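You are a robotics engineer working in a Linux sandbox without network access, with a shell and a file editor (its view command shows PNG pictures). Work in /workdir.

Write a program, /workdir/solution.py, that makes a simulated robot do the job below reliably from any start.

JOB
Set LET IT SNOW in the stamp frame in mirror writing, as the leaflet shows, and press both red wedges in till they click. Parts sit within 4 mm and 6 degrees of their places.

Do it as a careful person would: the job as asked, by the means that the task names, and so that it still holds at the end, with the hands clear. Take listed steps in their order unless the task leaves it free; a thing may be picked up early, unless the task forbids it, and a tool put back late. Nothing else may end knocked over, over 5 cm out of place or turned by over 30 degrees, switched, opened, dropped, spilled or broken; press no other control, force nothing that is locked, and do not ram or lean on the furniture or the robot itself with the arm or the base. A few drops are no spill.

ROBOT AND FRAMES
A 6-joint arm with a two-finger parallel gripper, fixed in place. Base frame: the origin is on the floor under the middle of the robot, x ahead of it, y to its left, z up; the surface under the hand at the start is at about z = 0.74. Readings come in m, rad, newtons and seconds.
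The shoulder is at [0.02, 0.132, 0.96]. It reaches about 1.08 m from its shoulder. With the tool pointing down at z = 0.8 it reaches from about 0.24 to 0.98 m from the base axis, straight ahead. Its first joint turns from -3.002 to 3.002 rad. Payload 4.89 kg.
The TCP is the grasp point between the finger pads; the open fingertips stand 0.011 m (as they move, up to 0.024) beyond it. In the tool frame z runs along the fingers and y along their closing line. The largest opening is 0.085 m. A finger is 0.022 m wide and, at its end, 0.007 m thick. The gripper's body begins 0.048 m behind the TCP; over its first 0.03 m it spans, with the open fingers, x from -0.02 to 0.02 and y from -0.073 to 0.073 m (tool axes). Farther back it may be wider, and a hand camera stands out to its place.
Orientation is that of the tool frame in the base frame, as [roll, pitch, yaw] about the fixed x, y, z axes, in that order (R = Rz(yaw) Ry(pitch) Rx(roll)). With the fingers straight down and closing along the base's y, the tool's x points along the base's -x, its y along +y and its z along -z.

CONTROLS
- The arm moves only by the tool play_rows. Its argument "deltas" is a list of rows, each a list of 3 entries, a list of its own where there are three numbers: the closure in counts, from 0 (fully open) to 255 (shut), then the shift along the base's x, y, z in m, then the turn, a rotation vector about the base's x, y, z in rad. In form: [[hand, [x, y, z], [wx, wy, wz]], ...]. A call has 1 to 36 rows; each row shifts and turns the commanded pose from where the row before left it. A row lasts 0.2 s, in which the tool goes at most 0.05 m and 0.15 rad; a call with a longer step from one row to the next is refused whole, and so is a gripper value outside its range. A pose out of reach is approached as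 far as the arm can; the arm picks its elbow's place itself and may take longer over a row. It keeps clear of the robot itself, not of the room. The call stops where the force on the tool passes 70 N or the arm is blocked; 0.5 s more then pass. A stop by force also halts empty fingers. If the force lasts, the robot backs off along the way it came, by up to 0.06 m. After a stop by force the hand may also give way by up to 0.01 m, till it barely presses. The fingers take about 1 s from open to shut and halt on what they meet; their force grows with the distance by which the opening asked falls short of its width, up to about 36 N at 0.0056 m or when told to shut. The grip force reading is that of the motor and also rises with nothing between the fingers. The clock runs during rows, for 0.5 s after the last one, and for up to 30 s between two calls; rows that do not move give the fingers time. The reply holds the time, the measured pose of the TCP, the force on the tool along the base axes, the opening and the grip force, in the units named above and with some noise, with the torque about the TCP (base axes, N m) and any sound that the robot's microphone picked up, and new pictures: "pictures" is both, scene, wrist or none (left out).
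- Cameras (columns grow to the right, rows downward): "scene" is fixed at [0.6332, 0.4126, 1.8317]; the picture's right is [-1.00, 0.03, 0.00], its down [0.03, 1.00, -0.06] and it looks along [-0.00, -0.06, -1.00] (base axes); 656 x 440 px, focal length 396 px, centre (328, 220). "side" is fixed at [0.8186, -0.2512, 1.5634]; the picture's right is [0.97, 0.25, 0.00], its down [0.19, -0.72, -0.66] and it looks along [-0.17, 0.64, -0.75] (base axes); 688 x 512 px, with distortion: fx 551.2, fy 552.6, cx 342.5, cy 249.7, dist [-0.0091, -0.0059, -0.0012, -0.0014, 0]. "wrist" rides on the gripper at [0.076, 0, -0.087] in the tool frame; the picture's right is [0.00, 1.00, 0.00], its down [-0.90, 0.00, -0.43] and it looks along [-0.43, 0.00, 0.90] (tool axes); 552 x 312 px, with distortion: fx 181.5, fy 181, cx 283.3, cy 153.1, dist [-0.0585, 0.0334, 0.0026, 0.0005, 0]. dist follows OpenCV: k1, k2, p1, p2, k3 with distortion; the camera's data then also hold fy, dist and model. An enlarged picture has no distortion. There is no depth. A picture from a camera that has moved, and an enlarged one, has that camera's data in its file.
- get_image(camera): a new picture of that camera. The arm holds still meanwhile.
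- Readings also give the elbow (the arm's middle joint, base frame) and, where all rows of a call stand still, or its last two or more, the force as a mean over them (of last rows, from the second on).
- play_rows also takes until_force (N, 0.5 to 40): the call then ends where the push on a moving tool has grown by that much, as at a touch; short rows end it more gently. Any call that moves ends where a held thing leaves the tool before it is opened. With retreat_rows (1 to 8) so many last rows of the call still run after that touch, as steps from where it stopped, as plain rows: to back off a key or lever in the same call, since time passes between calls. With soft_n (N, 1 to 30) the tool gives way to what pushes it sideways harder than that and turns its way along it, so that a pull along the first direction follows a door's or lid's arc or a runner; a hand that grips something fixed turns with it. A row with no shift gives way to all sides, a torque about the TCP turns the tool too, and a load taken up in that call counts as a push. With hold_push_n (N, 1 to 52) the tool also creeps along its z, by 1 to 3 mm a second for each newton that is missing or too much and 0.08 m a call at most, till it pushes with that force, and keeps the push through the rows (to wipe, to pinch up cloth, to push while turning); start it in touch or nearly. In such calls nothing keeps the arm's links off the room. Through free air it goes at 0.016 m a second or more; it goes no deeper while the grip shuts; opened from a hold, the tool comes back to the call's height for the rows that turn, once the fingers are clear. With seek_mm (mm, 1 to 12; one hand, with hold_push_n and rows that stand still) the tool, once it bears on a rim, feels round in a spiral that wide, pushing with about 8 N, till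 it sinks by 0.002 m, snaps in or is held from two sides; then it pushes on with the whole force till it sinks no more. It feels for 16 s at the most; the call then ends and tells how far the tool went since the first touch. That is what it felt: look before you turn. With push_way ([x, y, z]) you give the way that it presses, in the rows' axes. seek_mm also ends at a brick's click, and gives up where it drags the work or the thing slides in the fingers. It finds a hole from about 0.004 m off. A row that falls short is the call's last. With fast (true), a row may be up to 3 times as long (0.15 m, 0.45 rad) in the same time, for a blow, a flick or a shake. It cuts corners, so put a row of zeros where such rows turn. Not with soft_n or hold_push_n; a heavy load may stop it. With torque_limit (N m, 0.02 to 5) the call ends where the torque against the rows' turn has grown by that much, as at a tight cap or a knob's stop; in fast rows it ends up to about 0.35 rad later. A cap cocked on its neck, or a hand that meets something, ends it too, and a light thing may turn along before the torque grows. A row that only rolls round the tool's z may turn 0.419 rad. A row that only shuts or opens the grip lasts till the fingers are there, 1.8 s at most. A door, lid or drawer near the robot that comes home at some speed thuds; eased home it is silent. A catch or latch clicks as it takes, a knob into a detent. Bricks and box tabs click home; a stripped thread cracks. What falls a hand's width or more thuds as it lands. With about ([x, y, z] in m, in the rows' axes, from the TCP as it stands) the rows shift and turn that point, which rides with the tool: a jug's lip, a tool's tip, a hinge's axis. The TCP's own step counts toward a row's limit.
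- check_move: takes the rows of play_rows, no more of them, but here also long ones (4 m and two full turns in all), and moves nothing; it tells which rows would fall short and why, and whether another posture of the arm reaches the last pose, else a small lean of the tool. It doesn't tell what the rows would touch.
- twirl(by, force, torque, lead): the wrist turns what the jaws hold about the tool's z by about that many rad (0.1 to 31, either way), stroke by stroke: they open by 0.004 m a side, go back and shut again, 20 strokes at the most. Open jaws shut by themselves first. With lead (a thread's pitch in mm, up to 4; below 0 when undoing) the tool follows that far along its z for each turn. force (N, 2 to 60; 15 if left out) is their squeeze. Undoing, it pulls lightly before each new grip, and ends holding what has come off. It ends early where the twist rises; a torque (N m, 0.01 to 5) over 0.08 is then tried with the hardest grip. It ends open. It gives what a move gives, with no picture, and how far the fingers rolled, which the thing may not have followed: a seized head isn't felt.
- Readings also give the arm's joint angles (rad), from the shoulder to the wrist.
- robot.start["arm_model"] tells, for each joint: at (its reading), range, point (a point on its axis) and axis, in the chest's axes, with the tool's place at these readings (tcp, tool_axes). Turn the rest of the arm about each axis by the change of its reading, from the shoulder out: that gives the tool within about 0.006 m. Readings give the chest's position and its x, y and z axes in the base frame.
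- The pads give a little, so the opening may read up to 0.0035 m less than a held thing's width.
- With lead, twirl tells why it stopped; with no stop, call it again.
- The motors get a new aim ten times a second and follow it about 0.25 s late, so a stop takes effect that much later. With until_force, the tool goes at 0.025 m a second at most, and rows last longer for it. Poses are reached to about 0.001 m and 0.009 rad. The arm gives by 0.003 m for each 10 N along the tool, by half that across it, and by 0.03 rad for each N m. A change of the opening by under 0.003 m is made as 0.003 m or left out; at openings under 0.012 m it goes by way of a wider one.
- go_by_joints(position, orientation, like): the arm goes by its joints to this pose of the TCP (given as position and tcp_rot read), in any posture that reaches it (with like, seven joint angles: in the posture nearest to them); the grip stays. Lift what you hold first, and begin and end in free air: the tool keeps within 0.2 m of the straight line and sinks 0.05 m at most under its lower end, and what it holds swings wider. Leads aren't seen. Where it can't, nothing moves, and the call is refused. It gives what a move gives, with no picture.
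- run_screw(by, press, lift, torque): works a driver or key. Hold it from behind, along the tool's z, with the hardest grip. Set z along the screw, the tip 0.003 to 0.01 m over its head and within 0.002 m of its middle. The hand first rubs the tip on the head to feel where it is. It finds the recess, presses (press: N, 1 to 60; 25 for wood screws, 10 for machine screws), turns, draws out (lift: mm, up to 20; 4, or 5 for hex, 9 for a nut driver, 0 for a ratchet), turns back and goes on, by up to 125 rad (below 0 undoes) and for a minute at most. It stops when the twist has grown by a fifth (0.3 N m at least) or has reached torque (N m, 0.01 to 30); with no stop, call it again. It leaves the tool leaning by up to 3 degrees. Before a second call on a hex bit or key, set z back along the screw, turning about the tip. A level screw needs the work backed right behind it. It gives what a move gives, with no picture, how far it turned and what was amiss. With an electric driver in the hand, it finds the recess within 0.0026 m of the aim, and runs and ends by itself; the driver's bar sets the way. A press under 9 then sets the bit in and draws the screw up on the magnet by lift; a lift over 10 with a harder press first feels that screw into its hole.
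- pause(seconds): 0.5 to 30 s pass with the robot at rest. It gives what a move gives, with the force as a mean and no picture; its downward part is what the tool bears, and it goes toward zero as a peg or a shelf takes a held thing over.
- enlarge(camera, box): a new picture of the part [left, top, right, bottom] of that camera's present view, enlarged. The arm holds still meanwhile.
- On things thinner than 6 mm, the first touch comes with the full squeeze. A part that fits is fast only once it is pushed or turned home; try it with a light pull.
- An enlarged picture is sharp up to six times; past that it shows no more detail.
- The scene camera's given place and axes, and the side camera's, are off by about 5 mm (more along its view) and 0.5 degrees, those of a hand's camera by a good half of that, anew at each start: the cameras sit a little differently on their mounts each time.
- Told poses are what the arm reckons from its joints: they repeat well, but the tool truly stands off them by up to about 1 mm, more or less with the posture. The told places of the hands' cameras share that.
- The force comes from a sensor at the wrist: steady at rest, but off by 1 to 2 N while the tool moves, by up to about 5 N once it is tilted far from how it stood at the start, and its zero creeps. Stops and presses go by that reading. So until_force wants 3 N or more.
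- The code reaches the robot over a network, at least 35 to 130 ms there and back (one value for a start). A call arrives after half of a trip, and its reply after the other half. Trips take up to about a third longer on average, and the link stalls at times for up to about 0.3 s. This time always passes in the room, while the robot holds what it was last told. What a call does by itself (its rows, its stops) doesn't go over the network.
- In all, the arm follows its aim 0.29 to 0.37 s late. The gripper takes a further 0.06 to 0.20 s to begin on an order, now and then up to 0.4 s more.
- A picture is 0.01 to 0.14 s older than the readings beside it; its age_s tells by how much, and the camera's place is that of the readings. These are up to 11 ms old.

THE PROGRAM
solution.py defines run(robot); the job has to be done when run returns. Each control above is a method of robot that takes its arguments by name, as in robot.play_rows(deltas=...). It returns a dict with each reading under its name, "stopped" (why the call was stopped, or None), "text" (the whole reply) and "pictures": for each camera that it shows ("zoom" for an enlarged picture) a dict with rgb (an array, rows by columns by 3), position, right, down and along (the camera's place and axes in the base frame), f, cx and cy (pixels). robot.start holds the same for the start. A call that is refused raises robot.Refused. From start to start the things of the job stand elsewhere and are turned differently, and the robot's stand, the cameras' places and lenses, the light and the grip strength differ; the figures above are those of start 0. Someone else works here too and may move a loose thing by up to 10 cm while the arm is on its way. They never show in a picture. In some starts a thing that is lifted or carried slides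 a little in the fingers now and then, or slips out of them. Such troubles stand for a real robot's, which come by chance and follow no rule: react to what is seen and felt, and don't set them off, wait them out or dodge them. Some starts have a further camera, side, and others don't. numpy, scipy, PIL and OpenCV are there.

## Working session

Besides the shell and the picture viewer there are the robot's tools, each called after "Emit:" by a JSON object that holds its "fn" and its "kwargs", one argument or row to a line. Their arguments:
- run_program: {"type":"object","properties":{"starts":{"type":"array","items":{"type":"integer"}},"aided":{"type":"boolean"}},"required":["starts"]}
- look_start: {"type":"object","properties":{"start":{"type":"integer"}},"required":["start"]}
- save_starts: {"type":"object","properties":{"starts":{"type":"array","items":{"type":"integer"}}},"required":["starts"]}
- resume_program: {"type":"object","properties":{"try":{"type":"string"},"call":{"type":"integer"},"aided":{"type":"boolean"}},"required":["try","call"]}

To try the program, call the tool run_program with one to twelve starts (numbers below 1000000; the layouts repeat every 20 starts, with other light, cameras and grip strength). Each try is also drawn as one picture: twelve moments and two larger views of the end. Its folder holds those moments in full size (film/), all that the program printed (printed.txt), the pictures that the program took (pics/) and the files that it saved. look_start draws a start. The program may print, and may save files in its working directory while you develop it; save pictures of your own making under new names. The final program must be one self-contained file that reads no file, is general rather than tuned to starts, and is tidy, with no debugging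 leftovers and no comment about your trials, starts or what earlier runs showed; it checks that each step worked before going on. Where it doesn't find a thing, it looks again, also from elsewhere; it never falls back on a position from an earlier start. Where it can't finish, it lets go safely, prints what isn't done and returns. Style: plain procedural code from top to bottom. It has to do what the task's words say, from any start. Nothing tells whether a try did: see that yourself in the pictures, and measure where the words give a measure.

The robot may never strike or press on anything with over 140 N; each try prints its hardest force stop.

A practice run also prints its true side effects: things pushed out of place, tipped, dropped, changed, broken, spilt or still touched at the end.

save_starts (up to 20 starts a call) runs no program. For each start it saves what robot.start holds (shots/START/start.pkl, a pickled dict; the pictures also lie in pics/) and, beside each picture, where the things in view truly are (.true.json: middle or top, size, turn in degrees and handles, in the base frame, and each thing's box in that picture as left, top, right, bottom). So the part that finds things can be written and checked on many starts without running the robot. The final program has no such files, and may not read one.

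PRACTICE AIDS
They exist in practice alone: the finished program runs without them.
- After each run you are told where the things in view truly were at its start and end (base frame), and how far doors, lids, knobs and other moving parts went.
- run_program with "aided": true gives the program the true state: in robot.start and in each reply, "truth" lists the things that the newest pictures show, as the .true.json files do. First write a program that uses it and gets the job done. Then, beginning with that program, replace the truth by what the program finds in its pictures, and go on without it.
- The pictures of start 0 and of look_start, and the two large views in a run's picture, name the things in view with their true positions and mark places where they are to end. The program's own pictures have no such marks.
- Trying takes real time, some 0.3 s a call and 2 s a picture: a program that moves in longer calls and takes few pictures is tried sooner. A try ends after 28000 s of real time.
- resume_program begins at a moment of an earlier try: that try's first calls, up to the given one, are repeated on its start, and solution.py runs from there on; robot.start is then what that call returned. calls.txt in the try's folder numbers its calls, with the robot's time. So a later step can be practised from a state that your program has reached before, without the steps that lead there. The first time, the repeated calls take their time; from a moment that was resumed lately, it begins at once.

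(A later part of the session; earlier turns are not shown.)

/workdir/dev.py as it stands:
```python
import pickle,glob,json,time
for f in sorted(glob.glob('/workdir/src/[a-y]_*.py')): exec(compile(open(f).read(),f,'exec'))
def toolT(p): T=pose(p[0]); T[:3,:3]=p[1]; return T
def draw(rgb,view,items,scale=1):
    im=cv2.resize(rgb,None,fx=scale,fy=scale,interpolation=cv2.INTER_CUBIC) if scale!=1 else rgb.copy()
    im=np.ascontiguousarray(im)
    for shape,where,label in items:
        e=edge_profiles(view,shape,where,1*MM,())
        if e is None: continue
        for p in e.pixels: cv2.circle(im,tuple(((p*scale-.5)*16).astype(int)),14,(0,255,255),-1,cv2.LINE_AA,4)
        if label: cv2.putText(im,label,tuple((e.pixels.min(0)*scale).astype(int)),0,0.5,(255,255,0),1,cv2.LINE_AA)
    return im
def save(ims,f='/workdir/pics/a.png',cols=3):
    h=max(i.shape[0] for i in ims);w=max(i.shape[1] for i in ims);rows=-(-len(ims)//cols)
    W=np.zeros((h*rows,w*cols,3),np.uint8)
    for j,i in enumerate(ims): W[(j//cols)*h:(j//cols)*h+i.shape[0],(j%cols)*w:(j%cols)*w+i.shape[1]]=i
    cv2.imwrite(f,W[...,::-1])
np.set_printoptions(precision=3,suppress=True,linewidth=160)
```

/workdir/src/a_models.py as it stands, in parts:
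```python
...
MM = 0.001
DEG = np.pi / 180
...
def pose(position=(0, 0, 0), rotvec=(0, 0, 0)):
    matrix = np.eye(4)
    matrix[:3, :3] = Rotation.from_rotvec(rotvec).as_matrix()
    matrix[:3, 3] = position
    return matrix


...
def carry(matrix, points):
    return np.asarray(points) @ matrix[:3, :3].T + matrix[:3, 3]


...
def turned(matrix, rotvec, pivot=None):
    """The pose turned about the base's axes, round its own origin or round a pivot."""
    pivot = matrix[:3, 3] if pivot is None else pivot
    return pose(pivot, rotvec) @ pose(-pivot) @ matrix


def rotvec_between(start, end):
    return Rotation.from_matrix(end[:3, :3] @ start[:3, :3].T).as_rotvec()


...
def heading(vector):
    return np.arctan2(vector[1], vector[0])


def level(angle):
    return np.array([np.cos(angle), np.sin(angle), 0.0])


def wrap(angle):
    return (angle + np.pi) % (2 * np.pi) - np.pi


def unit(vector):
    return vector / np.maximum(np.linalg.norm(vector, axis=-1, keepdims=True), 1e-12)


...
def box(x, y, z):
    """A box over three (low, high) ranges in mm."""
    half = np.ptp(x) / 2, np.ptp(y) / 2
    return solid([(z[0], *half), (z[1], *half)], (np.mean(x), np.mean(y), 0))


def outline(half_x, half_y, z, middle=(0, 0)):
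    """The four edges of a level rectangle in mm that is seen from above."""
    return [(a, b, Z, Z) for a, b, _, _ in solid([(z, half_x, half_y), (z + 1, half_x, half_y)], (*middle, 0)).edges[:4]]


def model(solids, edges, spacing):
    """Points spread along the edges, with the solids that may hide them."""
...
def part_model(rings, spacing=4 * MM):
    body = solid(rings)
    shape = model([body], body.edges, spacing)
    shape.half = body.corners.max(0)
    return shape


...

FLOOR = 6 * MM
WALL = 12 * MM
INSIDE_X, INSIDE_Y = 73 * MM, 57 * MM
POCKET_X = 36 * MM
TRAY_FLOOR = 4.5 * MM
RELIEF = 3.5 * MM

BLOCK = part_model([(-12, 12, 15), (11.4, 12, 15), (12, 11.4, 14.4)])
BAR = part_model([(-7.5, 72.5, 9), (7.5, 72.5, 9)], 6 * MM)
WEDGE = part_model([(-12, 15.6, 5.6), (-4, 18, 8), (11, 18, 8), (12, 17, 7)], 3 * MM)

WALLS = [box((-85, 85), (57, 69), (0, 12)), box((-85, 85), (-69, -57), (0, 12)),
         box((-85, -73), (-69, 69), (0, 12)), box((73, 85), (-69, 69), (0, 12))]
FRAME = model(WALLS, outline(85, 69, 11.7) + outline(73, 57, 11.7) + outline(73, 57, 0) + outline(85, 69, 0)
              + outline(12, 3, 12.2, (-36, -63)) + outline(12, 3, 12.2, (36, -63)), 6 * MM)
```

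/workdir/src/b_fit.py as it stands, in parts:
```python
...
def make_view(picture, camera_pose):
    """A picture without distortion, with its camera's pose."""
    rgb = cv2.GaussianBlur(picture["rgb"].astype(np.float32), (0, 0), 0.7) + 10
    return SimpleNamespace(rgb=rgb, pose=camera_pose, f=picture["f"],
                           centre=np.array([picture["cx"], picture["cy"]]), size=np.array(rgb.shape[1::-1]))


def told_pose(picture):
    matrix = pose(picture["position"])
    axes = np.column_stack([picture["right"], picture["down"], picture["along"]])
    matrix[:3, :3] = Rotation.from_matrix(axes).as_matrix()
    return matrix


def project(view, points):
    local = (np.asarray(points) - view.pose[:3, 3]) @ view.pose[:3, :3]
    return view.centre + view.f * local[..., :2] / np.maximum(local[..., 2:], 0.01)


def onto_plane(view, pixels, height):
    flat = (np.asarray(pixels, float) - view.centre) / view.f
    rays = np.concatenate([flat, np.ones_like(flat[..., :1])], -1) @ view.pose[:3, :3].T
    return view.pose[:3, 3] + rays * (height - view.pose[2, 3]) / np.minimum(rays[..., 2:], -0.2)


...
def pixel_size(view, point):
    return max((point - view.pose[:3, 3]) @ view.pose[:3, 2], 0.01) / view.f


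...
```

View /workdir/pics/all_a.png

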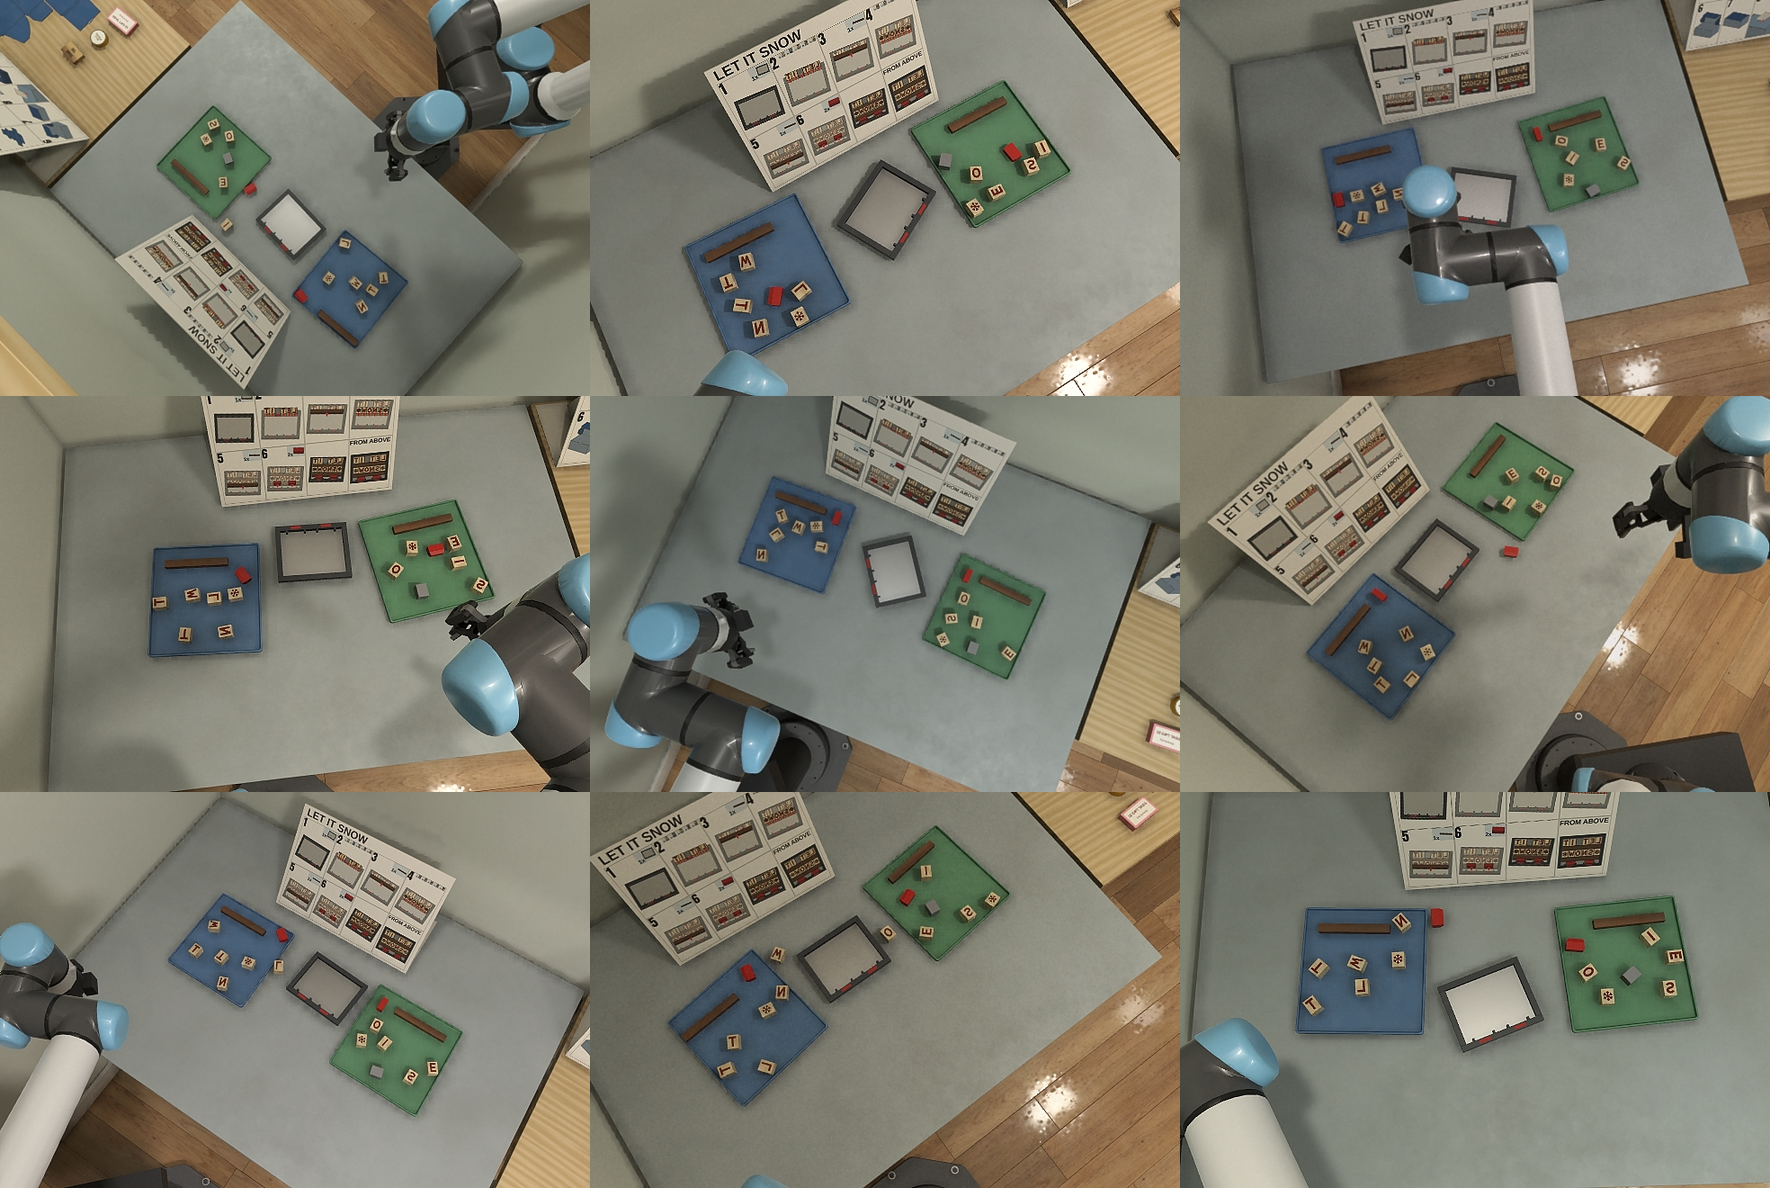

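```bash
cd /workdir && cat > t1.py <<'EOF'
exec(open('dev.py').read())
for s in range(20):
    st=pickle.load(open(f'shots/{s}/start.pkl','rb'))
    if s==0: print(st['arm_model']); print([k for k in st])
    T=json.load(open(f'shots/{s}/pics/000_scene.true.json'))['things']
    c=st['pictures']['scene']; P=np.array(c['position']); B=np.array([0.06,0])
    hit=P+np.array(c['along'])*(0.74-P[2])/c['along'][2]
    az=heading(hit[:2]-B); R=pose(rotvec=-Z*az)[:2,:2]
    loc=lambda p:R@(np.array(p[:2])-B)
    pts=np.array([loc(t['centre']) for t in T]); r=np.linalg.norm(pts,axis=1)
    far=[(t['name'].split()[1],round(x,3)) for t,x in zip(T,r) if x>0.9]
    print(s,'az%4.0f'%np.degrees(az),'hit %.2f'%loc(hit)[0],'cam',loc(P).round(2),'%.2f'%P[2],'f',round(c['f']),'tcp',loc(st['position']).round(2),'%.2f'%st['position'][2],'fwd %.2f..%.2f lat %.2f..%.2f'%(pts[:,0].min(),pts[:,0].max(),pts[:,1].min(),pts[:,1].max()),'dmax %.2f'%np.linalg.norm(pts-loc(hit),axis=1).max(),far)
EOF
python3 t1.py
```

```text
{'at': [0.29531, -0.16301, 0.0, 2.03593, 1.87361, 1.57097, 0.29548], 'range': [[-2.96706, 2.96706], [-1.65806, 1.95477], [0.0, 0.0], [0.03491, 2.86234], [-1.15192, 4.76475], [-2.96706, 2.96706], [-3.05433, 3.05433]], 'point': [[0.06, 0.0, 0.0], [0.0198, 0.132, 0.0], [0.0198, 0.132, 0.0], [-0.008, -0.0134, 0.4194], [0.35, 0.0955, 0.3027], [0.3131, 0.217, 0.3027], [0.4088, 0.2461, 0.2028]], 'axis': [[0.0, 0.0, 1.0], [-0.291, 0.9567, 0.0], [0.0, 0.0, 0.0], [-0.291, 0.9567, 0.0], [0.291, -0.9567, 0.0], [-0.9567, -0.291, -0.0007], [0.0007, 0.0, -1.0]], 'slides': [False, False, False, False, False, False, False], 'tcp': [0.4089, 0.2461, 0.0607], 'tool_axes': [[-1.0, 0.0002, -0.0007], [0.0002, 1.0, 0.0], [0.0007, 0.0, -1.0]]}
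['stopped', 'text', 'clock', 'position', 'tcp_rot', 'wrist_force', 'moment', 'grip_width', 'grip_force', 'joint angles', 'elbow', 'chest position', 'chest axes', 'pictures', 'arm_model']
0 az  31 hit 0.67 cam [0.7  0.06] 1.83 f 396 tcp [0.43 0.03] 1.02 fwd 0.56..0.89 lat -0.33..0.38 dmax 0.40 [('bar', np.float64(0.925))]
1 az -17 hit 0.60 cam [0.25 0.08] 1.83 f 604 tcp [0.24 0.4 ] 1.01 fwd 0.40..0.74 lat -0.36..0.34 dmax 0.36 []
2 az  45 hit 0.70 cam [0.37 0.07] 2.13 f 604 tcp [0.57 0.09] 1.09 fwd 0.65..0.86 lat -0.40..0.34 dmax 0.40 [('bar', np.float64(0.901))]
3 az  38 hit 0.58 cam [ 0.26 -0.01] 1.74 f 510 tcp [ 0.39 -0.27] 1.08 fwd 0.48..0.76 lat -0.41..0.31 dmax 0.41 []
4 az  37 hit 0.68 cam [ 0.59 -0.05] 1.81 f 440 tcp [0.45 0.21] 1.01 fwd 0.61..0.85 lat -0.35..0.35 dmax 0.35 []
5 az  30 hit 0.59 cam [0.38 0.17] 1.75 f 467 tcp [ 0.43 -0.26] 1.05 fwd 0.52..0.86 lat -0.35..0.30 dmax 0.38 [('bar', np.float64(0.9))]
6 az  47 hit 0.72 cam [ 0.23 -0.3 ] 2.09 f 604 tcp [0.35 0.29] 1.02 fwd 0.62..0.83 lat -0.41..0.28 dmax 0.41 []
7 az  24 hit 0.60 cam [0.31 0.08] 1.83 f 551 tcp [0.21 0.41] 1.00 fwd 0.49..0.89 lat -0.30..0.39 dmax 0.39 [('bar', np.float64(0.901))]
8 az  46 hit 0.63 cam [0.39 0.01] 1.81 f 601 tcp [0.45 0.43] 1.02 fwd 0.59..0.78 lat -0.40..0.32 dmax 0.40 []
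9 az  32 hit 0.54 cam [ 0.74 -0.01] 1.80 f 515 tcp [0.47 0.11] 1.08 fwd 0.49..0.78 lat -0.39..0.31 dmax 0.42 []
10 az  38 hit 0.70 cam [ 0.5  -0.09] 1.80 f 604 tcp [0.5  0.05] 1.06 fwd 0.60..0.87 lat -0.41..0.30 dmax 0.41 [('i', np.float64(0.932))]
11 az -18 hit 0.49 cam [ 0.31 -0.19] 1.77 f 570 tcp [0.38 0.32] 1.03 fwd 0.39..0.77 lat -0.37..0.28 dmax 0.43 []
12 az  32 hit 0.62 cam [ 0.74 -0.06] 1.80 f 460 tcp [0.53 0.06] 1.08 fwd 0.52..0.84 lat -0.40..0.35 dmax 0.41 []
13 az -22 hit 0.57 cam [ 0.5  -0.26] 1.75 f 542 tcp [ 0.42 -0.17] 1.02 fwd 0.39..0.79 lat -0.34..0.33 dmax 0.37 []
14 az  47 hit 0.63 cam [0.25 0.25] 1.78 f 537 tcp [0.26 0.39] 1.06 fwd 0.50..0.72 lat -0.39..0.32 dmax 0.40 []
15 az  29 hit 0.65 cam [ 0.52 -0.1 ] 1.79 f 503 tcp [0.46 0.04] 1.01 fwd 0.58..0.90 lat -0.32..0.34 dmax 0.38 [('spacer', np.float64(0.91)), ('bar', np.float64(0.925))]
16 az  38 hit 0.78 cam [0.49 0.06] 1.78 f 604 tcp [0.45 0.17] 1.04 fwd 0.65..0.89 lat -0.36..0.37 dmax 0.38 [('bar', np.float64(0.93))]
17 az  37 hit 0.66 cam [0.43 0.13] 1.76 f 604 tcp [0.42 0.12] 1.04 fwd 0.55..0.81 lat -0.33..0.37 dmax 0.38 []
18 az  37 hit 0.69 cam [ 0.28 -0.07] 1.76 f 566 tcp [0.37 0.36] 1.03 fwd 0.62..0.83 lat -0.40..0.35 dmax 0.40 []
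19 az  31 hit 0.64 cam [ 0.46 -0.03] 1.79 f 593 tcp [ 0.44 -0.26] 1.04 fwd 0.56..0.84 lat -0.39..0.30 dmax 0.39 []
```

```bash
cd /workdir && python3 - <<'EOF'
import re
s=open('src/a_models.py').read()
a=s.index("FLOOR = 6 * MM")
s=s[:a]+'''FLOOR = 6 * MM
WALL = 12 * MM
INSIDE_X, INSIDE_Y = 73.2 * MM, 57 * MM
POCKET_X = 36 * MM
TRAY_FLOOR = 4.8 * MM
RELIEF = 2.5 * MM

STAMP = part_model([(-12.5, 10.5, 13.5), (-11, 12, 15), (11.9, 12, 15), (12.5, 11.4, 14.4)])
BLANK = part_model([(-12, 10.5, 13.5), (-10.5, 12, 15), (11.4, 12, 15), (12, 11.4, 14.4)])
BAR = part_model([(-7.5, 71.2, 7.7), (-6.2, 72.5, 9), (7.5, 72.5, 9)], 6 * MM)
WEDGE = part_model([(-12, 15.6, 5.6), (-4, 18, 8), (11, 18, 8), (12, 17, 7)], 3 * MM)

WALLS = [box((-85, 85), (57, 69), (0, 12)), box((-85, 85), (-69, -57), (0, 12)),
         box((-85, -73.2), (-69, 69), (0, 12)), box((73.2, 85), (-69, 69), (0, 12))]
FRAME = model(WALLS, outline(85, 69, 11.7) + outline(73.2, 57, 11.7) + outline(73.2, 57, 0) + outline(85, 69, 0)
              + outline(12, 3, 12.2, (-36, -63)) + outline(12, 3, 12.2, (36, -63)), 6 * MM)
'''
open('src/a_models.py','w').write(s)
EOF
cat > src/e_arm.py <<'EOF'


# ---------------------------------------------------------------- moving the arm

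FIRST_AXIS = np.array([0.06, 0.0, 0.96])
WRIST_OFFSET, WRIST_LINK, HAND_LENGTH, ARM_LENGTH = 0.133, 0.1, 0.242, 0.8
WRIST_LIMIT = 2.95


class Setback(Exception):
    """A step did not go as it should."""


def downward(position, yaw, lean=(0, 0, 0)):
    """The tool's pose with the fingers down and its x along the yaw, then leaned."""
    return pose(position, lean) @ pose(rotvec=Z * yaw) @ pose(rotvec=X * np.pi)


def lean_of(tool):
    return unit(np.cross(-Z, tool[:3, 2])) * np.arccos(np.clip(-tool[2, 2], -1, 1))


def radius_of(position):
    return np.linalg.norm((position - FIRST_AXIS)[:2])


def neutral_yaw(position):
    """The tool's yaw at which the last joint stands in the middle of its range."""
    return heading(position - FIRST_AXIS) - np.arcsin(WRIST_OFFSET / radius_of(position)) + np.pi


def wrist_angle(tool):
    return wrap(neutral_yaw(tool[:3, 3]) - heading(turned(tool, -lean_of(tool))[:3, 0]))


def reachable(tool):
    wrist = carry(tool, -Z * HAND_LENGTH)
    stretch = np.hypot(np.sqrt(max(radius_of(wrist) ** 2 - WRIST_OFFSET ** 2, 0)) - WRIST_LINK, wrist[2] - FIRST_AXIS[2])
    limit = WRIST_LIMIT - np.linalg.norm(lean_of(tool))
    return 0.18 < stretch < ARM_LENGTH and abs(wrist_angle(tool)) < limit


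def path(start, goal, step):
    """Poses along the straight line, turning the way that keeps the last joint in its range."""
    first, last = (np.r_[tool[:3, 3], wrist_angle(tool), lean_of(tool)] for tool in (start, goal))
    change = last - first
    turn = abs(change[3]) + np.linalg.norm(change[4:])
    travel = np.linalg.norm(change[:3])
    swing = travel / min(radius_of(first[:3]), radius_of(last[:3])) * 1.5
    count = int(max(travel / step, (turn + swing) / 0.135)) + 1
    states = [first + change * k / count for k in range(1, count + 1)]
    return [downward(state[:3], neutral_yaw(state[:3]) - state[3], state[4:]) for state in states]


def take_readings(arm, reply):
    arm.reply = reply
    arm.tool = pose(reply["position"], Rotation.from_euler("xyz", reply["tcp_rot"]).as_rotvec())


def play(arm, poses, **options):
    """Runs through the poses and tells whether the arm got to the last one."""
    for first in range(0, len(poses), 36):
        chunk = poses[first:first + 36]
        rows = [[arm.closure, (goal - start)[:3, 3].tolist(), rotvec_between(start, goal).tolist()]
                for start, goal in zip([arm.aim] + chunk, chunk)]
        take_readings(arm, arm.robot.play_rows(deltas=rows, **options))
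        arm.aim = chunk[-1]
        if arm.reply["stopped"] or np.linalg.norm((arm.aim - arm.tool)[:3, 3]) > 4 * MM:
            arm.aim = arm.tool
            return False
    return True


def move(arm, *goals, step=0.04):
    """Goes through free air by way of the goals, resting at each."""
    poses = []
    for start, goal in zip((arm.aim,) + goals, goals):
        poses += path(start, goal, step) + [goal]
    if not play(arm, poses):
        raise Setback(f"the arm did not get where it was sent ({arm.reply['stopped']})")


def feel(arm, goal, force=4.0, step=4 * MM):
    """Goes slowly towards the goal and tells whether something was touched on the way."""
    return not play(arm, path(arm.aim, goal, step), until_force=force)
EOF
cat > src/f_look.py <<'EOF'


# ---------------------------------------------------------------- looking

def enlarged(arm, camera, corners):
    return arm.robot.enlarge(camera=camera, box=[int(round(value)) for value in corners])["pictures"]["zoom"]


def scene_view(arm):
    """A sharp picture of the work area, put together from enlarged parts of the scene camera's view."""
    picture = arm.robot.start["pictures"]["scene"]
    plain = make_view(picture, told_pose(picture))
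    middle = onto_plane(plain, plain.centre, TABLE)
    zoom = int(np.ceil(pixel_size(plain, middle) / (0.75 * MM)))
    whole = dict(rgb=cv2.resize(picture["rgb"], None, fx=zoom, fy=zoom), f=zoom * picture["f"],
                 cx=zoom * picture["cx"], cy=zoom * picture["cy"])
    tile = plain.size / zoom
    for corner in product(range(zoom), repeat=2):
        low = corner * tile
        nearest = np.clip(plain.centre, low, low + tile)
        if np.linalg.norm(onto_plane(plain, nearest, TABLE) - middle) < WORK_RADIUS:
            part = enlarged(arm, "scene", np.r_[np.floor(low), np.ceil(low + tile)])
            scale = whole["f"] / part["f"]
            warp = np.array([[scale, 0, whole["cx"] - 0.5 - scale * (part["cx"] - 0.5)],
                             [0, scale, whole["cy"] - 0.5 - scale * (part["cy"] - 0.5)]])
            cv2.warpAffine(part["rgb"], warp, whole["rgb"].shape[1::-1], whole["rgb"], cv2.INTER_LINEAR, cv2.BORDER_TRANSPARENT)
    arm.last_whole = whole
    return make_view(whole, plain.pose)
EOF
cat > build.py <<'EOF'
import glob,sys
files=sorted(glob.glob('/workdir/src/[a-y]_*.py'))
if len(sys.argv)>1 and sys.argv[1]=='final': files+=['/workdir/src/z_run.py']
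else: files+=sys.argv[1:]
open('/workdir/solution.py','w').write(''.join(open(f).read() for f in files))
EOF
cat > x1.py <<'EOF'

import pickle,time
TABLE=0.74
WORK_RADIUS=0.55
def run(robot):
    arm=SimpleNamespace(robot=robot,closure=0)
    take_readings(arm,robot.start); arm.aim=arm.tool
    pic=robot.start["pictures"]["scene"]; v=make_view(pic,told_pose(pic)); mid=onto_plane(v,v.centre,TABLE)
    az=heading(mid-FIRST_AXIS)
    spots=[FIRST_AXIS+0.33*level(az+a*DEG) for a in (-35,0,35)]
    def away(p): return min(np.linalg.norm(onto_plane(v,project(v,p+Z*h),TABLE)-mid) for h in (0,0.3))
    p=max(spots,key=away); print([round(away(s),2) for s in spots])
    move(arm,downward(p,neutral_yaw(p)))
    print(arm.reply["joint angles"],arm.reply["elbow"],arm.reply["clock"],(arm.aim-arm.tool)[:3,3])
    t=time.time(); view=scene_view(arm); print(time.time()-t)
    r=robot.get_image(camera="scene")
    pickle.dump((arm.last_whole,view.pose,r.get("truth"),arm.tool),open("survey.pkl","wb"))
EOF
python3 build.py x1.py; python3 - <<'EOF'
import pickle
for s in range(20):
    st=pickle.load(open(f'/workdir/shots/{s}/start.pkl','rb')); print(st['arm_model']['point'][0],st['chest position'],[k for k in st['pictures']['scene'] if k not in('rgb','position','right','down','along')],st['pictures']['scene']['rgb'].shape)
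EOF
```

```text
[0.06, 0.0, 0.0] [-0.0001, -0.0002, 0.9601] ['f', 'cx', 'cy', 'age_s'] (440, 656, 3)
[0.06, 0.0, 0.0] [0.0001, 0.0001, 0.96] ['f', 'cx', 'cy', 'age_s'] (440, 656, 3)
[0.06, 0.0, 0.0] [0.0003, 0.0001, 0.9599] ['f', 'cx', 'cy', 'age_s'] (440, 656, 3)
[0.06, 0.0, 0.0] [0.0, -0.0001, 0.96] ['f', 'cx', 'cy', 'age_s'] (440, 656, 3)
[0.06, 0.0, 0.0] [-0.0001, 0.0, 0.9599] ['f', 'cx', 'cy', 'age_s'] (440, 656, 3)
[0.06, 0.0, 0.0] [-0.0001, -0.0, 0.9599] ['f', 'cx', 'cy', 'age_s'] (440, 656, 3)
[0.06, 0.0, 0.0] [-0.0, 0.0, 0.9601] ['f', 'cx', 'cy', 'age_s'] (440, 656, 3)
[0.06, 0.0, 0.0] [0.0001, 0.0001, 0.9601] ['f', 'cx', 'cy', 'age_s'] (440, 656, 3)
[0.06, 0.0, 0.0] [-0.0001, -0.0, 0.96] ['f', 'cx', 'cy', 'age_s'] (440, 656, 3)
[0.06, 0.0, 0.0] [0.0, 0.0, 0.9598] ['f', 'cx', 'cy', 'age_s'] (440, 656, 3)
[0.06, 0.0, 0.0] [0.0001, 0.0002, 0.96] ['f', 'cx', 'cy', 'age_s'] (440, 656, 3)
[0.06, 0.0, 0.0] [0.0001, 0.0, 0.96] ['f', 'cx', 'cy', 'age_s'] (440, 656, 3)
[0.06, 0.0, 0.0] [0.0002, -0.0, 0.96] ['f', 'cx', 'cy', 'age_s'] (440, 656, 3)
[0.06, 0.0, 0.0] [0.0, -0.0001, 0.9601] ['f', 'cx', 'cy', 'age_s'] (440, 656, 3)
[0.06, 0.0, 0.0] [-0.0002, -0.0001, 0.9599] ['f', 'cx', 'cy', 'age_s'] (440, 656, 3)
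[0.06, 0.0, 0.0] [0.0001, -0.0001, 0.96] ['f', 'cx', 'cy', 'age_s'] (440, 656, 3)
[0.06, 0.0, 0.0] [0.0001, 0.0, 0.9597] ['f', 'cx', 'cy', 'age_s'] (440, 656, 3)
[0.06, 0.0, 0.0] [0.0, -0.0001, 0.96] ['f', 'cx', 'cy', 'age_s'] (440, 656, 3)
[0.06, 0.0, 0.0] [-0.0001, 0.0, 0.9601] ['f', 'cx', 'cy', 'age_s'] (440, 656, 3)
[0.06, 0.0, 0.0] [-0.0, -0.0, 0.96] ['f', 'cx', 'cy', 'age_s'] (440, 656, 3)
```

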